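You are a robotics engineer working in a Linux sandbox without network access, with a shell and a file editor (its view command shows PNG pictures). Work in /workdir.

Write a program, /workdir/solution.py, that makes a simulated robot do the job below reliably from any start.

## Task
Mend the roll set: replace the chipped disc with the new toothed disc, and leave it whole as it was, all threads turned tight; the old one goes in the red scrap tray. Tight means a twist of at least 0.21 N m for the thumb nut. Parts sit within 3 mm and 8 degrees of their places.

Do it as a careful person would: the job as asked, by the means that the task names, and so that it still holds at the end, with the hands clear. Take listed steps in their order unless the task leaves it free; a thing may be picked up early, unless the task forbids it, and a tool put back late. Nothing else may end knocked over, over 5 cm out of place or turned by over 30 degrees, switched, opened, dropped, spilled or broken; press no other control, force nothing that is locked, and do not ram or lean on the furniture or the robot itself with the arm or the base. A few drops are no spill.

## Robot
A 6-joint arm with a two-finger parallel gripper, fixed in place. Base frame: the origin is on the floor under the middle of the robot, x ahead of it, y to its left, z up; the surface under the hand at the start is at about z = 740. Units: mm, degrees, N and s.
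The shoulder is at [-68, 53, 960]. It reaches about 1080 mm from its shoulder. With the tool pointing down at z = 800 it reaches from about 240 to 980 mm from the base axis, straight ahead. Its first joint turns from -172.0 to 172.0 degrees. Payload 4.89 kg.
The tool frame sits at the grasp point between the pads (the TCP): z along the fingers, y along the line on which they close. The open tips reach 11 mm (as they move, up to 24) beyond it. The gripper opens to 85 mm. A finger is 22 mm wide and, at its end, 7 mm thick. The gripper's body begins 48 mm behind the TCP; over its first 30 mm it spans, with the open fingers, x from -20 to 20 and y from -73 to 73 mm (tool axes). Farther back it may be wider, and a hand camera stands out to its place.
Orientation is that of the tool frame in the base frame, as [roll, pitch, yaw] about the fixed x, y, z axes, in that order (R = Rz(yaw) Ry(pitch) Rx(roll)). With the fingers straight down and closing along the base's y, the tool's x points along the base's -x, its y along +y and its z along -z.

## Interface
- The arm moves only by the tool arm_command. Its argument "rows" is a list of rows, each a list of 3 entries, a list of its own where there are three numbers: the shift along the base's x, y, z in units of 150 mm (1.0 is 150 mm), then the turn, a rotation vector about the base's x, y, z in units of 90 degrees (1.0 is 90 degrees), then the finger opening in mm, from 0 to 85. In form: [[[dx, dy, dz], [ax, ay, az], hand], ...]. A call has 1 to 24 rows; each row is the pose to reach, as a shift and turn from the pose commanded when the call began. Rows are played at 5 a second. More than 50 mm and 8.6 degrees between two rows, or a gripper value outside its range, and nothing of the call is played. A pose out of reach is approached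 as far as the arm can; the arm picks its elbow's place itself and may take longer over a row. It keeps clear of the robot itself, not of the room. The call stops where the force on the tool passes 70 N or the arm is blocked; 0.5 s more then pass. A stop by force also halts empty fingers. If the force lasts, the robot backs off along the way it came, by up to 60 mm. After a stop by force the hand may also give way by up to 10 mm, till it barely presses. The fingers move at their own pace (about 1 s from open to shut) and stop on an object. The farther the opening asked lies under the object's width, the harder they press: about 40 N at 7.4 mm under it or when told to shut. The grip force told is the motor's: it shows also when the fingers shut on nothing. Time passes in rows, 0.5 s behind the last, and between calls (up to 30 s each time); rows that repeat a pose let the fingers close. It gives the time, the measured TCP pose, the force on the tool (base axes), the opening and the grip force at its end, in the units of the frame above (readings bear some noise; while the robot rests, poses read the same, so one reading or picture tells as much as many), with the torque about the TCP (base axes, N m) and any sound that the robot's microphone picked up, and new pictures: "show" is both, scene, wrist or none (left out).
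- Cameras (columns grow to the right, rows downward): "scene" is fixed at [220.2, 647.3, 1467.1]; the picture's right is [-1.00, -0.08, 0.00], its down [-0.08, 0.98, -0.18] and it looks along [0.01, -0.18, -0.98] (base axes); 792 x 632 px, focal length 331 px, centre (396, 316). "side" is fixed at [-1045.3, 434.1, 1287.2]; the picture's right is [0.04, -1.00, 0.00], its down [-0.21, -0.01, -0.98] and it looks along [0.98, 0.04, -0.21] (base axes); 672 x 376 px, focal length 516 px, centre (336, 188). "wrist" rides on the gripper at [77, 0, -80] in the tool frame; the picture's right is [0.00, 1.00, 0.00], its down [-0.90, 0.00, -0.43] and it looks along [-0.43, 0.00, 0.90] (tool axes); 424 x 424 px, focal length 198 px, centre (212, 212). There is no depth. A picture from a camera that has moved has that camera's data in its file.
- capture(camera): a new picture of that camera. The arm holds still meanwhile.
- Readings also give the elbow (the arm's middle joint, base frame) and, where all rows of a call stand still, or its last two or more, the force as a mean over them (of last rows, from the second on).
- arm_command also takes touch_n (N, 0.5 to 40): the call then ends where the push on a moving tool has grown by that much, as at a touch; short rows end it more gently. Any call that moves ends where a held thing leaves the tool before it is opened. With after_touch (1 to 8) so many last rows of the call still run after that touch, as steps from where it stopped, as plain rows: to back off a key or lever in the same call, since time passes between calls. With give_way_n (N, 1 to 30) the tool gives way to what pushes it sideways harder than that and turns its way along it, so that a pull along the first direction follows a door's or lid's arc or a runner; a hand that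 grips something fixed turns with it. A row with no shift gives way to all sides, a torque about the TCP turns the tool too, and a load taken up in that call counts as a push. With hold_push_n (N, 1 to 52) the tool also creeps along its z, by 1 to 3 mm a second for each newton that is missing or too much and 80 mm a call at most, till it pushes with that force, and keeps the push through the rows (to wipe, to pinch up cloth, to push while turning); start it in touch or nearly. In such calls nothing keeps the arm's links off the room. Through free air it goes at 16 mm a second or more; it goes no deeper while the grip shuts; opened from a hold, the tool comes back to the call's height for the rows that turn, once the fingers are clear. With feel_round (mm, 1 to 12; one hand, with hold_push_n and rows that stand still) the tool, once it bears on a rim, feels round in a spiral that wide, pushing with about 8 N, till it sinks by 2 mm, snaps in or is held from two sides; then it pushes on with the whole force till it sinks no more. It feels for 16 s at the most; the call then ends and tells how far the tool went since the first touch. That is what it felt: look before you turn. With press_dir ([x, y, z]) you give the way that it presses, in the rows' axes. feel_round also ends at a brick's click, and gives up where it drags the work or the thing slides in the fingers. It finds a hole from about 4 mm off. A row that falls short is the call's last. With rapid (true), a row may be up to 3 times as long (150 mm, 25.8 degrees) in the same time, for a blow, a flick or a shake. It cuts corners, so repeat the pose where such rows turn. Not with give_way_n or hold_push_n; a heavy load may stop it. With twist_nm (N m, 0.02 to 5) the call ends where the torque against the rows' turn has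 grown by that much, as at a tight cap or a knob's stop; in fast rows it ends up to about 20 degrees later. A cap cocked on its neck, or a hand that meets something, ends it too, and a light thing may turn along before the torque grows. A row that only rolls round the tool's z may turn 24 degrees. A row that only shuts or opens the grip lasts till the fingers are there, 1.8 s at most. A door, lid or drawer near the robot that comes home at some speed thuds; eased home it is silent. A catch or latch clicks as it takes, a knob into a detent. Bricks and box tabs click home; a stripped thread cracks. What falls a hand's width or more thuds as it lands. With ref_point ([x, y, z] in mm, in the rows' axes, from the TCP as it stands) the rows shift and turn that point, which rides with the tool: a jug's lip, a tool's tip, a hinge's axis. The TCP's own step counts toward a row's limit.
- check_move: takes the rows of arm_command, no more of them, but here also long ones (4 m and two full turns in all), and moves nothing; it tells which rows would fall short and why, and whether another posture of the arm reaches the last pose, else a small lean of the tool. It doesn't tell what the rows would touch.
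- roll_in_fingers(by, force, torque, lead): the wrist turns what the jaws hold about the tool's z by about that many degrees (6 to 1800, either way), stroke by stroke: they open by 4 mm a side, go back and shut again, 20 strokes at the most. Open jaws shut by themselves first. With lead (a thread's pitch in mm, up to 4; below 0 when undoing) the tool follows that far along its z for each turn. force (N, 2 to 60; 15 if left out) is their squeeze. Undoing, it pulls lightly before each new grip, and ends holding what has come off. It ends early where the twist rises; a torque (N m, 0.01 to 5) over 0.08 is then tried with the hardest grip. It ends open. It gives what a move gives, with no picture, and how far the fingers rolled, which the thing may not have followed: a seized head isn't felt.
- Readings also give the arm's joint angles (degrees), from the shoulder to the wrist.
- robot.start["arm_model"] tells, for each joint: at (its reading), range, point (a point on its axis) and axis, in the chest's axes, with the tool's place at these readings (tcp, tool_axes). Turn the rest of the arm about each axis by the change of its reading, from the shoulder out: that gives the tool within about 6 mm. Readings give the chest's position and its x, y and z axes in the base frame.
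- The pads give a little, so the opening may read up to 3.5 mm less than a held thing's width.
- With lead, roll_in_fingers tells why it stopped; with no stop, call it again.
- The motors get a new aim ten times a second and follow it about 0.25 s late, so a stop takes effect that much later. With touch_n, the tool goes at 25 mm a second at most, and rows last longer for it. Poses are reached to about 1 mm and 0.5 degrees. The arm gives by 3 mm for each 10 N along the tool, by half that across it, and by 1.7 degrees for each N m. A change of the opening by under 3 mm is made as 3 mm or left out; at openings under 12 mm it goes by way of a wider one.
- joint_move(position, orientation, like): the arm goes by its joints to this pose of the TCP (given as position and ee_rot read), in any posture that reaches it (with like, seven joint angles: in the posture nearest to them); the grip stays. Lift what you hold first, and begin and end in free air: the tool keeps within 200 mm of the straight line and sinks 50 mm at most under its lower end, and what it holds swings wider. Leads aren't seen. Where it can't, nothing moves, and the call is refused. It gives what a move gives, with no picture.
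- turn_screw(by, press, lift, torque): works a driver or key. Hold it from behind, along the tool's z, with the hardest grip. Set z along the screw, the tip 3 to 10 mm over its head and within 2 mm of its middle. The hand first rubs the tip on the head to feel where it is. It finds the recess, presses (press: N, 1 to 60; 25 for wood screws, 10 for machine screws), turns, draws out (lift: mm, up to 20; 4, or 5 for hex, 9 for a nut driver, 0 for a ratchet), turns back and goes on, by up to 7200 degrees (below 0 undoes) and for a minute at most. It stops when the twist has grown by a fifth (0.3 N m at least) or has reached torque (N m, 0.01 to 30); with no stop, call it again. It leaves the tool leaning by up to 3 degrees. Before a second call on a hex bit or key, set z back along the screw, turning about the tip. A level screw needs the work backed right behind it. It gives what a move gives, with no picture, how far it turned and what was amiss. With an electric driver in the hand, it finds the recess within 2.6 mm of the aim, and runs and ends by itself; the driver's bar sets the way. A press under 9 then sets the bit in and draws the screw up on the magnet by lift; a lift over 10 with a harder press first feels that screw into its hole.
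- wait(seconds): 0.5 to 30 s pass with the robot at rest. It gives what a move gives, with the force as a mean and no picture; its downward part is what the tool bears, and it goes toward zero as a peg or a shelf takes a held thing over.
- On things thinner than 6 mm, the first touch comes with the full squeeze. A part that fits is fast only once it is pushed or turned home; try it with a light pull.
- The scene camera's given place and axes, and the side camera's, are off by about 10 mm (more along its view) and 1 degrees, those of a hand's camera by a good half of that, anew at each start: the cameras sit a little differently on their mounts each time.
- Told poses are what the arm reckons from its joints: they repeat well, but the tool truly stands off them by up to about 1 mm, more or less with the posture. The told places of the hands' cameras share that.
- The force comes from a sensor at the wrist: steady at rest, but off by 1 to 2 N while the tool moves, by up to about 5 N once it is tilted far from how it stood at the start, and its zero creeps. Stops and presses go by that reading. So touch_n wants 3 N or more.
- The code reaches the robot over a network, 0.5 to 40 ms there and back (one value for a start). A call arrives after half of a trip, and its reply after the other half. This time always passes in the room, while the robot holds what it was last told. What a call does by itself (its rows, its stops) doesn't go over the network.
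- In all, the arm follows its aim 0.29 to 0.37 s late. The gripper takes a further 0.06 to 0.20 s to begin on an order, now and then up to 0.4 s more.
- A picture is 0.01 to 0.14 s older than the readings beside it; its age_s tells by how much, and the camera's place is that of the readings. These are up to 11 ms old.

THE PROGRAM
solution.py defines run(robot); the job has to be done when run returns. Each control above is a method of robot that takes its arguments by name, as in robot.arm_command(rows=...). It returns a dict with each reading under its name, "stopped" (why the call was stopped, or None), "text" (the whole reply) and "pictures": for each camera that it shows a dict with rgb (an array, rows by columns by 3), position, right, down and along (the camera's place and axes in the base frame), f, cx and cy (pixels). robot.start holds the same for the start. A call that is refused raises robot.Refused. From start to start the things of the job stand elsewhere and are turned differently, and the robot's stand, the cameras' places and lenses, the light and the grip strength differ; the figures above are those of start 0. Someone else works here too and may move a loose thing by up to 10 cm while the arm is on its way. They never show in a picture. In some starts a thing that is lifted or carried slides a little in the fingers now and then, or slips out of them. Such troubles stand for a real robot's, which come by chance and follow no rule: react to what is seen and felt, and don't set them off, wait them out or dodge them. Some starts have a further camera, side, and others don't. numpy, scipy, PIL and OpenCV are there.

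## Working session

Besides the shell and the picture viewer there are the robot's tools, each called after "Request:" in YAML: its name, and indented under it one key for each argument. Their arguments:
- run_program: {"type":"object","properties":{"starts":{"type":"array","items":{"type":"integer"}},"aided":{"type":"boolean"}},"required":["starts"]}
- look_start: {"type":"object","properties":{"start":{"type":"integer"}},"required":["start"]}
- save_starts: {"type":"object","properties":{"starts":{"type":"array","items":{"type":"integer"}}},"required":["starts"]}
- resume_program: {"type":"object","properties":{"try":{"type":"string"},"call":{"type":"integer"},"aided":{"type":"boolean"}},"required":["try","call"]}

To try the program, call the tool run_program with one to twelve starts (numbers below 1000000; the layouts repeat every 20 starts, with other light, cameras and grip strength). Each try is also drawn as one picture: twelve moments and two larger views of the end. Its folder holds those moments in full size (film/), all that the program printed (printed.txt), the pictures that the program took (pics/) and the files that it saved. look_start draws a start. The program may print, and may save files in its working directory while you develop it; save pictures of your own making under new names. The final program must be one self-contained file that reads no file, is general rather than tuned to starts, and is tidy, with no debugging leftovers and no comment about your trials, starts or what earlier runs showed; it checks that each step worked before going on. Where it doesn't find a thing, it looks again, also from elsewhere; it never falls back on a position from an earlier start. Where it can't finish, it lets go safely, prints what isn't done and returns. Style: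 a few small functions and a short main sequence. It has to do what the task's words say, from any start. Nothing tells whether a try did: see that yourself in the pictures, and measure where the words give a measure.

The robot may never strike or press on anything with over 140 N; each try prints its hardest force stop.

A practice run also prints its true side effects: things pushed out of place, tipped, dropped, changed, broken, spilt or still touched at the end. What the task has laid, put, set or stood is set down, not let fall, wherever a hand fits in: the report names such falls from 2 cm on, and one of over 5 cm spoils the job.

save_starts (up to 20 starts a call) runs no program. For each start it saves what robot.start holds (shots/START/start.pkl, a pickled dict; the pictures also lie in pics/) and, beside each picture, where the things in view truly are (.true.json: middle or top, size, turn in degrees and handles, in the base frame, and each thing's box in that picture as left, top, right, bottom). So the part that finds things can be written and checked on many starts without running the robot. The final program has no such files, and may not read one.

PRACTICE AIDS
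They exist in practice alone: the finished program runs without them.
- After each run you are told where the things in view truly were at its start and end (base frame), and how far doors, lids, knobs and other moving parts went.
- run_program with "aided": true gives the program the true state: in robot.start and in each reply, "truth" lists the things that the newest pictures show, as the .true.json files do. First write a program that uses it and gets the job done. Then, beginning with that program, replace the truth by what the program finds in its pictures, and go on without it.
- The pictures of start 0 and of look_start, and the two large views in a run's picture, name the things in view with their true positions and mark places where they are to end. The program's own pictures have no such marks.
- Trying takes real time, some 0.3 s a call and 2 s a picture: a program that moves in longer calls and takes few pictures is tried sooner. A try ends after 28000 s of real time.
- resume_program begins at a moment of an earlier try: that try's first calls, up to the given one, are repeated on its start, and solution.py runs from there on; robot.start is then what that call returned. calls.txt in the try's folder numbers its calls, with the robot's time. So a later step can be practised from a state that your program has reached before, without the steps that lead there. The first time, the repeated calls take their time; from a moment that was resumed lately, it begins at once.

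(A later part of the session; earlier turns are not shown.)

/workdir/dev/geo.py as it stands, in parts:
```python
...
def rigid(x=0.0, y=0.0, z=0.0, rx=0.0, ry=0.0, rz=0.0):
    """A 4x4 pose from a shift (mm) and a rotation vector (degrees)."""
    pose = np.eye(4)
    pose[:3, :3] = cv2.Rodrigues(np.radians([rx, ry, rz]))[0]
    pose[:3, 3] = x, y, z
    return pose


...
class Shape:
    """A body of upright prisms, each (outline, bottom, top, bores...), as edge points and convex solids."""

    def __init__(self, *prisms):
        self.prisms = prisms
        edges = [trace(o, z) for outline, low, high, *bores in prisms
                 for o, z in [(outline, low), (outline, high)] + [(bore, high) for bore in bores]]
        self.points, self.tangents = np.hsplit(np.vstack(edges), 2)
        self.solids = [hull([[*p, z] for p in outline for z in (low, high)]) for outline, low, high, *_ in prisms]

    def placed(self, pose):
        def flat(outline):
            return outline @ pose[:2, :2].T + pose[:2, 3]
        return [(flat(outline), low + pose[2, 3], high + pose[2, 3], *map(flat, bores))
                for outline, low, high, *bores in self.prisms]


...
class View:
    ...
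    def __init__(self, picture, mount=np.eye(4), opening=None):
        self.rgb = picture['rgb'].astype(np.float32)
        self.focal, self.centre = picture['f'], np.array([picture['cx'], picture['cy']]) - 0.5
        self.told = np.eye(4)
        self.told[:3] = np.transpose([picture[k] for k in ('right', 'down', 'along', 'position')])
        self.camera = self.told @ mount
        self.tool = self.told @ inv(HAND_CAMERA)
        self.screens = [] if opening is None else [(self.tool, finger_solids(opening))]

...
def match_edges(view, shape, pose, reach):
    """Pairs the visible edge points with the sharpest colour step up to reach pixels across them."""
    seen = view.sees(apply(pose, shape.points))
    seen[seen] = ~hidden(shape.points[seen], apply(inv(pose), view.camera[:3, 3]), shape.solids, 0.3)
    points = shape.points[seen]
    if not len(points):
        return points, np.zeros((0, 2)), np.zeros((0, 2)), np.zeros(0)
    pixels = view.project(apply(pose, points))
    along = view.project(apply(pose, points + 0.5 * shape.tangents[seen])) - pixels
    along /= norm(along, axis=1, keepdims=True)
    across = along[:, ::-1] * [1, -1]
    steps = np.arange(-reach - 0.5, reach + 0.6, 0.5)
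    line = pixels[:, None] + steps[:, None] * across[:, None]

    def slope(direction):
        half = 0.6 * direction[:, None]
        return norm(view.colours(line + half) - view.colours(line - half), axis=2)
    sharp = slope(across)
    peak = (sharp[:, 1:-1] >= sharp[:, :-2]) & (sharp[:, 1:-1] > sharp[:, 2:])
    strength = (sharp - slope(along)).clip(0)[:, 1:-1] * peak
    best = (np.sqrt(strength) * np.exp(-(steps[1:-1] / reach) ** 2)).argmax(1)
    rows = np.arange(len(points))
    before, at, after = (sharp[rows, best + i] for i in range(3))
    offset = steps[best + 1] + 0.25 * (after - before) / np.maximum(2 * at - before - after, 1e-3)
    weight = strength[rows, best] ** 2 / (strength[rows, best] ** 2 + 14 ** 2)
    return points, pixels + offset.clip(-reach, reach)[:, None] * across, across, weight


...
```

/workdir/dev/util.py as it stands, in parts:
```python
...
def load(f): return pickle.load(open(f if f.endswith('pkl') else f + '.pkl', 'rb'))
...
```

View /workdir/v/a.jpg

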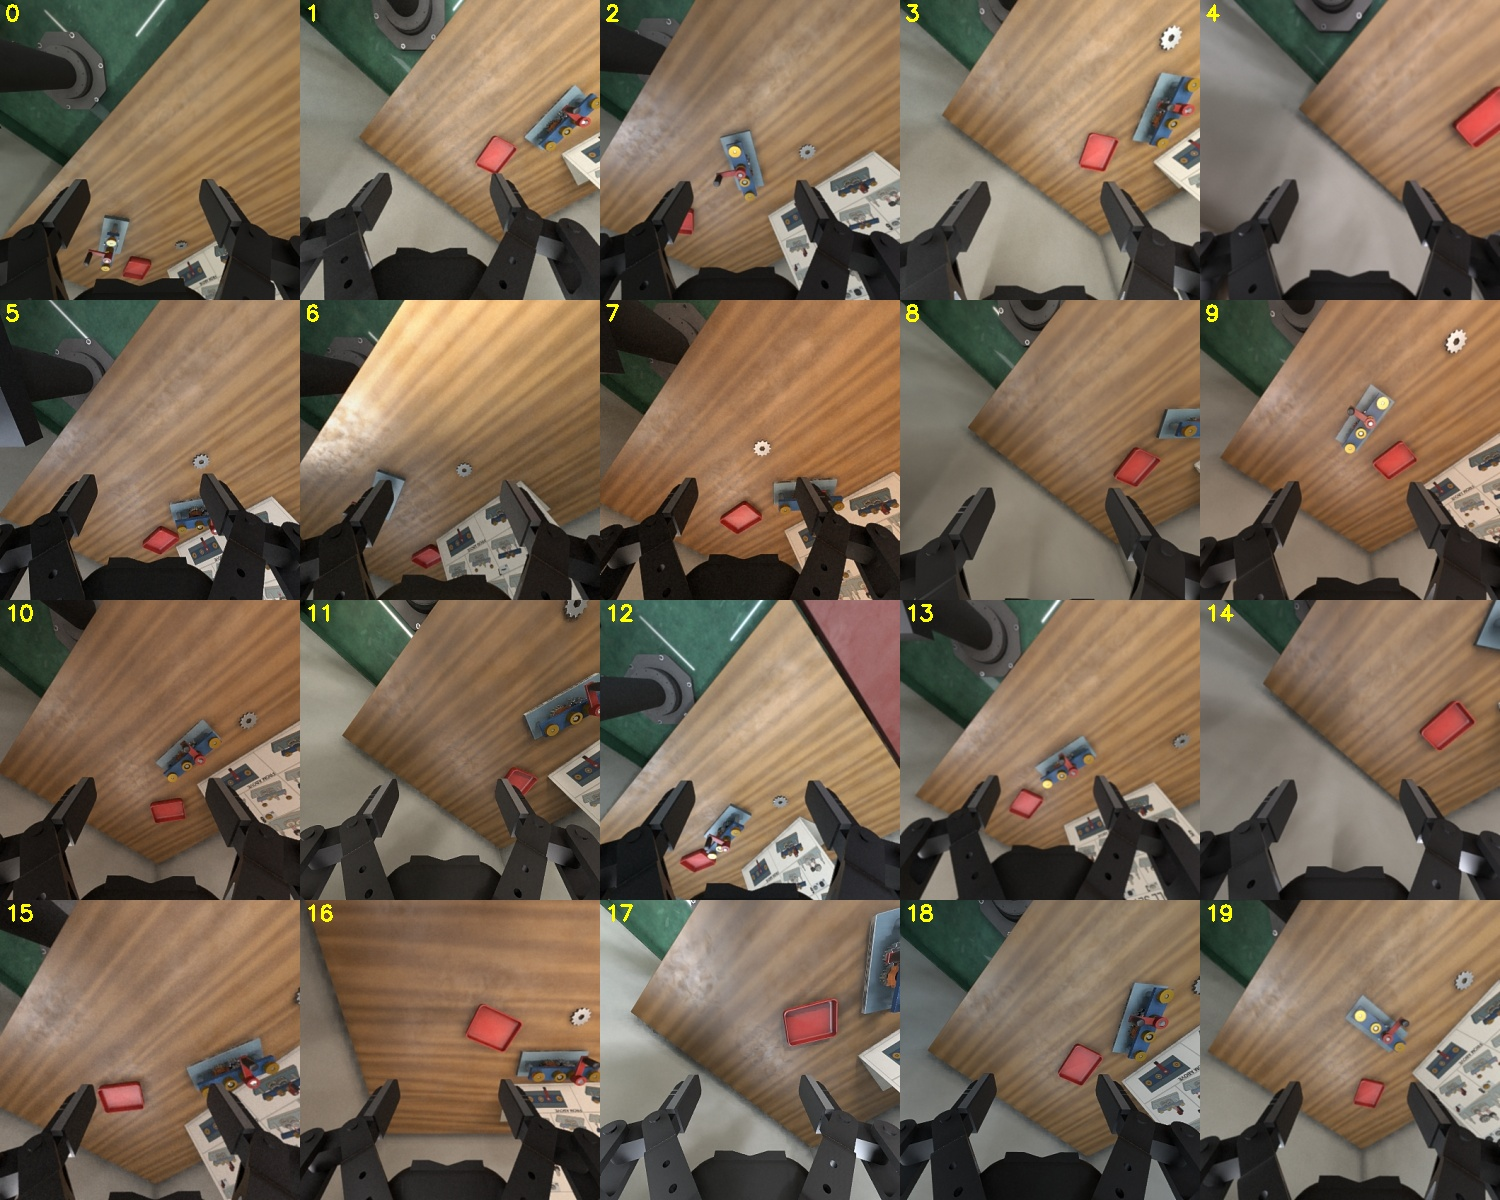

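```bash
cd /workdir && df -h . | tail -1
cat > dev/p1_vision.py <<'E'
import cv2
import numpy as np
from scipy import ndimage
from scipy.spatial import ConvexHull
from scipy.spatial.transform import Rotation

inv = np.linalg.inv
norm = np.linalg.norm

TABLE = 740.0
FLAT = (0, 1, 5)


# ---------------------------------------------------------------- geometry

def rigid(x=0.0, y=0.0, z=0.0, rx=0.0, ry=0.0, rz=0.0):
    """A 4x4 pose from a shift (mm) and a rotation vector (degrees)."""
    pose = np.eye(4)
    pose[:3, :3] = cv2.Rodrigues(np.radians([rx, ry, rz]))[0]
    pose[:3, 3] = x, y, z
    return pose


def apply(pose, points):
    return np.asarray(points, float) @ pose[:3, :3].T + pose[:3, 3]


def turn_of(pose):
    return Rotation.from_matrix(pose[:3, :3]).as_rotvec(degrees=True)


def yaw_of(pose):
    return np.degrees(np.arctan2(pose[1, 0], pose[0, 0]))


def wrap(angle, period=360):
    return (angle + period / 2) % period - period / 2


def apart(a, b):
    return norm(a[:2, 3] - b[:2, 3])


def polar(radius, degrees):
    angle = np.radians(degrees)
    return np.stack([radius * np.cos(angle), radius * np.sin(angle)], -1)


def circle(diameter, x=0):
    return polar(diameter / 2, np.arange(0, 360, 10)) + [x, 0]


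def hexagon(flats, x=0, turn=0):
    return polar(flats / 3 ** 0.5, np.arange(30, 390, 60) + turn) + [x, 0]


def box(length, width, x=0, corner=0):
    corners = np.array([[1, 1], [-1, 1], [-1, -1], [1, -1]]) * [length / 2 - corner, width / 2 - corner] + [x, 0]
    if not corner:
        return corners
    return np.vstack([c + polar(corner, np.arange(0, 91, 30) + 90 * i) for i, c in enumerate(corners)])


def trace(outline, z, top):
    """Rows of (point, direction, top) about 1.2 mm apart on an outline."""
    rows = []
    for a, b in zip(outline, np.roll(outline, -1, 0)):
        count = max(1, round(norm(b - a) / 1.2))
        rows += [[*(a + (b - a) * (i + 0.5) / count), z, *((b - a) / norm(b - a)), 0, top] for i in range(count)]
    return rows


def solid(corners):
    """The planes that bound the convex hull of some corners."""
    return np.unique(ConvexHull(corners).equations.round(5), axis=0)


def column(outline, low, high):
    return solid([[x, y, z] for x, y in outline for z in (low, high)])


class Shape:
    """A body of upright prisms, each (outline, bottom, top, bores...), as edge points and convex solids."""

    def __init__(self, *prisms):
        self.prisms = prisms
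        edges = np.array([row for outline, low, high, *bores in prisms for line in (outline, *bores)
                          for row in trace(line, low, 0) + trace(line, high, 1)])
        self.points, self.directions, self.top = edges[:, :3], edges[:, 3:6], edges[:, 6] > 0
        self.solids = [[column(outline, low, high)] + [column(bore, low - 1, high + 1) for bore in bores]
                       for outline, low, high, *bores in prisms]
        self.radius = norm(self.points[:, :2], axis=1).max()

    def placed(self, pose):
        """The prisms, shifted and turned about the vertical."""
        def shifted(outline):
            return outline @ pose[:2, :2].T + pose[:2, 3]
        return [(shifted(outline), low + pose[2, 3], high + pose[2, 3], *map(shifted, bores))
                for outline, low, high, *bores in self.prisms]


def hidden(points, eye, solids, slack):
    """Which points the solids (each a hull and its bores, all thinner by slack) hide from the eye."""
    def span(planes, shrink):
        near = points @ planes[:, :3].T + planes[:, 3] + shrink
        far = planes[:, :3] @ eye + planes[:, 3] + shrink
        cut = near / np.where(near == far, 1e-9, near - far)
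        return np.where(near >= far, cut, 0).max(1).clip(0), np.where(near < far, cut, 1).min(1).clip(None, 1)
    result = np.zeros(len(points), bool)
    for hull, *bores in solids:
        enter, leave = span(hull, slack)
        blocked = enter < leave
        for bore in bores:
            first, last = span(bore, -slack)
            blocked &= (first > enter) | (last < leave)
        result |= blocked
    return result


# ---------------------------------------------------------------- vision

HAND_CAMERA = rigid(77, 0, -80) @ rigid(ry=-25.4) @ rigid(rz=90)


def hand_solids(opening):
    """The gripper's body, pads and links in the tool frame."""
    gap = opening / 2
    tip = np.interp(opening, [28, 40, 48, 60, 85], [23.8, 22.5, 21.4, 18.9, 10.8])
    solids = [[column(box(76, 80), -75, -52)]]
    for side in (-1, 1):
        link = (gap, tip - 38), (gap + 30, tip - 38), (12, -60), (73, -60)
        solids += [[column(box(22, 8) + [0, side * (gap + 4)], tip - 40, tip)],
                   [solid([[x, side * y, z] for x in (-19, 19) for y, z in link])]]
    return solids


class View:
    """A picture of the hand camera, the camera's pose and the solids that stand in its way."""

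    def __init__(self, picture, mount, opening):
        self.rgb = picture['rgb'].astype(np.float32)
        self.focal, self.centre = picture['f'], np.array([picture['cx'], picture['cy']]) - 0.5
        self.told = np.eye(4)
        self.told[:3] = np.transpose([picture[key] for key in ('right', 'down', 'along', 'position')])
        self.camera = self.told @ mount
        self.tool = self.told @ inv(HAND_CAMERA)
        self.screens = [(self.tool, hand_solids(opening))]

    def project(self, points, shift=np.eye(4)):
        local = apply(inv(self.camera @ shift), points)
        return self.centre + self.focal * local[..., :2] / np.maximum(local[..., 2:], 1)

    def sees(self, points, margin=0.5):
        pixels = self.project(points)
        seen = ((pixels > 4) & (pixels < np.array(self.rgb.shape[1::-1]) - 5)).all(-1)
        for pose, solids in self.screens:
            seen[seen] = ~hidden(apply(inv(pose), points[seen]), apply(inv(pose), self.camera[:3, 3]), solids, -margin)
        return seen

    def colours(self, pixels):
        x, y = np.moveaxis(pixels.astype(np.float32), -1, 0)
        return cv2.remap(self.rgb, x, y, cv2.INTER_CUBIC, borderMode=cv2.BORDER_REPLICATE).clip(0)

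    def flat(self, grid, z):
        """The picture as it falls on a grid of (x, y) at one height."""
        return self.colours(self.project(np.dstack([grid, np.full(grid.shape[:2], z)])))

    def sees_flat(self, grid, z):
        return self.sees(np.dstack([grid, np.full(grid.shape[:2], z)]), 4)


def match_edges(view, shape, pose, reach):
    """Pairs the visible edge points with the sharpest colour step up to reach pixels across them.

    Returns the points, the steps' pixels, the ways across and how distinct each step is (0 to 1).
    """
    seen = view.sees(apply(pose, shape.points))
    seen[seen] = ~hidden(shape.points[seen], apply(inv(pose), view.camera[:3, 3]), shape.solids, 0.2)
    points = shape.points[seen]
    if not len(points):
        return points, np.zeros((0, 2)), np.zeros((0, 2)), np.zeros(0)
    pixels = view.project(apply(pose, points))
    along = view.project(apply(pose, points + 0.5 * shape.directions[seen])) - pixels
    along /= norm(along, axis=1, keepdims=True) + 1e-9
    across = along[:, ::-1] * [1, -1]
    steps = np.arange(-reach - 0.5, reach + 0.6, 0.5)
    line = pixels[:, None] + steps[:, None] * across[:, None]

    def slope(way):
        return norm(view.colours(line + 0.6 * way[:, None]) - view.colours(line - 0.6 * way[:, None]), axis=2)
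    sharp = slope(across)
    peak = (sharp[:, 1:-1] >= sharp[:, :-2]) & (sharp[:, 1:-1] > sharp[:, 2:])
    contrast = ((sharp - slope(along)).clip(0) / (4 + 0.08 * view.colours(line).mean(2)))[:, 1:-1] * peak
    rows, best = np.arange(len(points)), (contrast * np.exp(-2 * (steps[1:-1] / reach) ** 2)).argmax(1)
    before, at, after = (sharp[rows, best + i] for i in range(3))
    offset = steps[best + 1] + (0.25 * (after - before) / np.maximum(2 * at - before - after, 1e-3)).clip(-0.5, 0.5)
    return points, pixels + offset[:, None] * across, across, 1 - 1 / (1 + contrast[rows, best] ** 2)


def adjust(pose, views, matches, spread, free, cameras=False):
    """Moves a pose about its free axes, and the cameras if asked, so that matched edges meet.

    Returns the pose and the share of edge points that then lie on a distinct edge.
    """
    weights = np.concatenate([match[3] for match in matches])
    if len(weights) < 30:
        return pose, 0.0
    axes = np.eye(12)[[*free, *(range(6, 12) if cameras else ())]]

    def misses(change):
        moved, shift = pose @ rigid(*change[:6]), rigid(*change[6:])
        return np.concatenate([((view.project(apply(moved, points), shift) - found) * across).sum(1)
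                               for view, (points, found, across, _) in zip(views, matches)])
    change = np.zeros(12)
    miss = misses(change)
    slopes = np.array([misses(0.01 * axis) - miss for axis in axes]) / 0.01
    for _ in range(6):
        trusted = slopes * weights / (1 + (miss / spread) ** 2)
        change -= np.linalg.solve(trusted @ slopes.T + 0.02 * np.eye(len(axes)), trusted @ miss) @ axes
        miss = misses(change)
    for view in views:
        view.camera = view.camera @ rigid(*change[6:])
    return pose @ rigid(*change[:6]), float(np.mean(weights * (abs(miss) < 0.8)))


def fit(shape, pose, views, free=FLAT, reaches=(4, 3, 2, 1.5, 1.5), cameras=False):
    """Settles a shape on its edges in the views. Returns the pose and how well it fits (0 to 1)."""
    for reach in reaches:
        matches = [match_edges(view, shape, pose, reach) for view in views]
        pose, quality = adjust(pose, views, matches, 0.3 * reach, free, cameras)
    return pose, quality


def edge_field(image, seen):
    """The edges of an image as two channels: their doubled angle, with a length of up to 1."""
    image = cv2.GaussianBlur(image, (0, 0), 0.7)
    slope = (cv2.Sobel(image, -1, 1, 0) + 1j * cv2.Sobel(image, -1, 0, 1)) / 8
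    field = seen * (slope ** 2).sum(2) / ((abs(slope) ** 2).sum(2) + (3 + 0.05 * image.mean(2)) ** 2)
    return np.dstack([field.real, field.imag]).astype(np.float32)


def edge_pattern(points, directions, half):
    """What edge_field shows for edge points, given in pixels from the middle of a square."""
    pattern = np.zeros((2 * half + 1, 2 * half + 1), complex)
    x, y = (points.T + half).round().astype(int)
    np.add.at(pattern, (y, x), 1j * directions[:, 0] - directions[:, 1])
    pattern = ndimage.gaussian_filter(pattern, 0.9)
    pattern = pattern ** 2 / (abs(pattern) + 1e-9)
    return np.dstack([pattern.real, pattern.imag]).astype(np.float32)


def scan(view, shape, period, level, centre, radius, count=6):
    """The likeliest poses of a shape that stands on a level within a radius of a centre."""
    step = max((view.camera[2, 3] - level) / view.focal, shape.radius / 35, 0.9)
    half, reach = int(shape.radius / step) + 3, int(radius / step)
    axis = step * np.arange(-reach - half, reach + half + 1)
    grid = np.dstack(np.meshgrid(axis, axis)) + centre
    top = shape.top & ~hidden(shape.points, np.array([0, 0, 1e4]), shape.solids, 0.2)
    heights = shape.points[:, 2]
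    layers = [(top & (heights == z), level + z) for z in np.unique(heights[top])]
    layers = [(rows, z) for rows, z in layers if rows.sum() > 0.05 * top.sum()]
    fields = [edge_field(view.flat(grid, z), view.sees_flat(grid, z)) for _, z in layers]
    yaws = np.arange(0, period, np.degrees(1.8 * step / shape.radius))
    scores = np.zeros((len(yaws), 2 * reach + 1, 2 * reach + 1), np.float32)
    for score, yaw in zip(scores, yaws):
        turn = rigid(rz=yaw)
        for (rows, _), field in zip(layers, fields):
            pattern = edge_pattern(apply(turn, shape.points[rows])[:, :2] / step, apply(turn, shape.directions[rows]), half)
            score += cv2.matchTemplate(field, pattern, cv2.TM_CCORR)
    best = scores.max(0)
    peaks = np.argwhere((best == ndimage.maximum_filter(best, half)) & (best > 0.4 * best.max()))
    peaks = sorted(peaks, key=lambda peak: -best[tuple(peak)])[:count]
    return [rigid(*grid[y + half, x + half], level, rz=yaws[scores[:, y, x].argmax()]) for y, x in peaks]
E
cat > dev/mod.py <<'E'
from p1_vision import *
TEETH = np.vstack([polar(np.array([20.1, 24.1, 24.1, 20.1]), a + np.array([-9, -4, 4, 9])) for a in range(0, 360, 30)])
DISC = Shape((TEETH, 0, 10, hexagon(14.4)))
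COLLAR = Shape((circle(28), 0, 10, hexagon(14.4)))
NUT = Shape((circle(30), 3, 14, circle(8)))
PLATE = Shape((box(184, 40), 0, 10, circle(8.2, -76), circle(8.2, 76), circle(16.5, -20), circle(16.5, 20)), *[(circle(28.2, u), 10, 26, circle(16.5, u)) for u in (-20, 20)])
CRANK = Shape((circle(27), 0, 18, hexagon(14.4, turn=30)), (box(56, 15.2, 38.3), 0, 5), (circle(16.4, 58), 6, 37))
TRAY = Shape((box(130, 100, corner=12), 2, 24, box(122, 92, corner=9)))
FRAME = Shape((box(198.6, 89), 0, 14.8), (hexagon(10, -20), 16, 104), (hexagon(10, 20, 10), 16, 82),
              *[(circle(d, u), lo, hi) for u in (-76, 76) for d, lo, hi in ((16, 16, 57), (6.3, 57, 80))])
SEATS = dict(discA0=(DISC, rigid(-20, 0, 26)), collarA=(COLLAR, rigid(-20, 0, 36)), collarB0=(COLLAR, rigid(20, 0, 26, rz=10)),
    old=(DISC, rigid(20, 0, 36, rz=10)), collar=(COLLAR, rigid(20, 0, 46, rz=10)), discA=(DISC, rigid(-20, 0, 46)),
    plate=(PLATE, rigid(0, 0, 57)), nut0=(NUT, rigid(-76, 0, 67)), nut1=(NUT, rigid(76, 0, 67)), crank=(CRANK, rigid(-20, 0, 83, rz=-90)))
def assembly(*off):
    return Shape(*FRAME.prisms, *[p for k, (s, T) in SEATS.items() if k not in off for p in s.placed(T)])
E
cat > dev/t5.py <<'E'
from util import *; import p1_vision as G; from mod import *; import time
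A=assembly(); ims=[]
for s in (21,23,26,29,30,33,34,36,37,39):
  for k in ('s0','s1'):
    d=load(f'/workdir/runs/009_start{s}/{k}'); v=View(d['pictures']['wrist'],np.eye(4),85)
    c=apply(v.tool,[0,0,0])[:2]; out=f'{s} {k}'; items=[]
    for name,shape,per in (('roll frame',A,360),('scrap tray',TRAY,180),('toothed disc',DISC,30)):
        tr=[t for t in d['truth'] if t['name']==name and t['foot_top_z'][0]<742]
        t0=time.time(); cs=scan(v,shape,per,740,c,500); t1=time.time()
        fs=[fit(shape,p,[v],reaches=(3,2,1.5)) for p in cs]
        out+=f' | {name[-5:]} {t1-t0:.1f}s '+' '.join(('*' if tr and norm(p[:2,3]-tr[0]['centre'][:2])<25 and (per!=360 or abs(wrap(yaw_of(p)-tr[0]['yaw']))<8) else '')+f'{q*100:.0f}' for p,q in fs)
        if fs: items.append((shape,max(fs,key=lambda f:f[1])[0]))
    print(out)
E
cd dev && python3 t5.py
```

```text
/dev/vda        252G  1.6G   80G   2% /
21 s0 | frame 9.1s *76 25 16 32 10 9 |  tray 1.8s 68 44 41 |  disc 0.3s 25 *74 29 26 26 35
21 s1 | frame 9.0s *73 13 12 23 14 12 |  tray 1.9s 23 29 25 29 31 39 |  disc 0.3s 27 27 30 29 26 37
23 s0 | frame 8.8s *83 15 13 33 17 30 |  tray 1.7s *72 59 39 39 |  disc 0.3s *91 33 32 30 30 38
23 s1 | frame 8.4s *78 32 12 9 9 |  tray 1.7s 41 47 36 30 22 51 |  disc 0.3s *91 32 42 28
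26 s0 | frame 8.9s *60 21 26 |  tray 1.7s 44 30 35 30 |  disc 0.3s *47 29 18 18 28 20
26 s1 | frame 8.7s *57 10 20 |  tray 1.7s 30 22 28 32 26 19 |  disc 0.3s *53 19 20 28 24 13
29 s0 | frame 8.4s *76 33 11 |  tray 1.7s *76 36 31 46 22 29 |  disc 0.3s *87 35 32 36 35
29 s1 | frame 8.8s *77 22 14 10 |  tray 1.8s 59 34 20 29 |  disc 0.3s *88 29
30 s0 | frame 8.9s *68 26 26 9 |  tray 1.9s 48 28 36 27 28 23 |  disc 0.3s *76 32 22 23 27 26
30 s1 | frame 9.2s *56 8 19 11 24 12 |  tray 1.8s 33 18 25 24 22 23 |  disc 0.3s *79 25 31 22 27 25
33 s0 | frame 8.9s *76 26 8 5 21 |  tray 1.7s 71 36 |  disc 0.3s 33 26 23 29 19 19
33 s1 | frame 8.9s *77 16 9 37 16 12 |  tray 1.8s 29 23 30 20 27 17 |  disc 0.3s *58 31 27 25 22 29
34 s0 | frame 8.8s *65 25 24 |  tray 1.7s 57 33 29 23 29 |  disc 0.3s *70 29 18 22 24
34 s1 | frame 8.6s *63 25 9 9 9 11 |  tray 1.8s 38 19 32 28 27 19 |  disc 0.3s *65 27 24 18 19 20
36 s0 | frame 8.9s *72 31 27 19 10 15 |  tray 1.8s 70 30 31 39 34 29 |  disc 0.3s *92 35 28 27
36 s1 | frame 9.2s *71 13 27 20 16 36 |  tray 1.8s 38 42 32 22 29 33 |  disc 0.3s *88 24 30 21
37 s0 | frame 9.1s *80 35 21 24 |  tray 1.9s 70 44 50 51 |  disc 0.3s *89 35 31 35 27
37 s1 | frame 9.3s *79 26 9 |  tray 1.8s 43 52 39 24 24 49 |  disc 0.3s *88 37 34 26
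39 s0 | frame 9.4s *75 23 32 |  tray 1.8s 48 61 44 29 40 26 |  disc 0.4s *89 38 33 38 29
39 s1 | frame 9.2s *77 32 14 11 11 26 |  tray 1.8s 36 41 42 38 39 54 |  disc 0.3s *88 31 28 25 27
```

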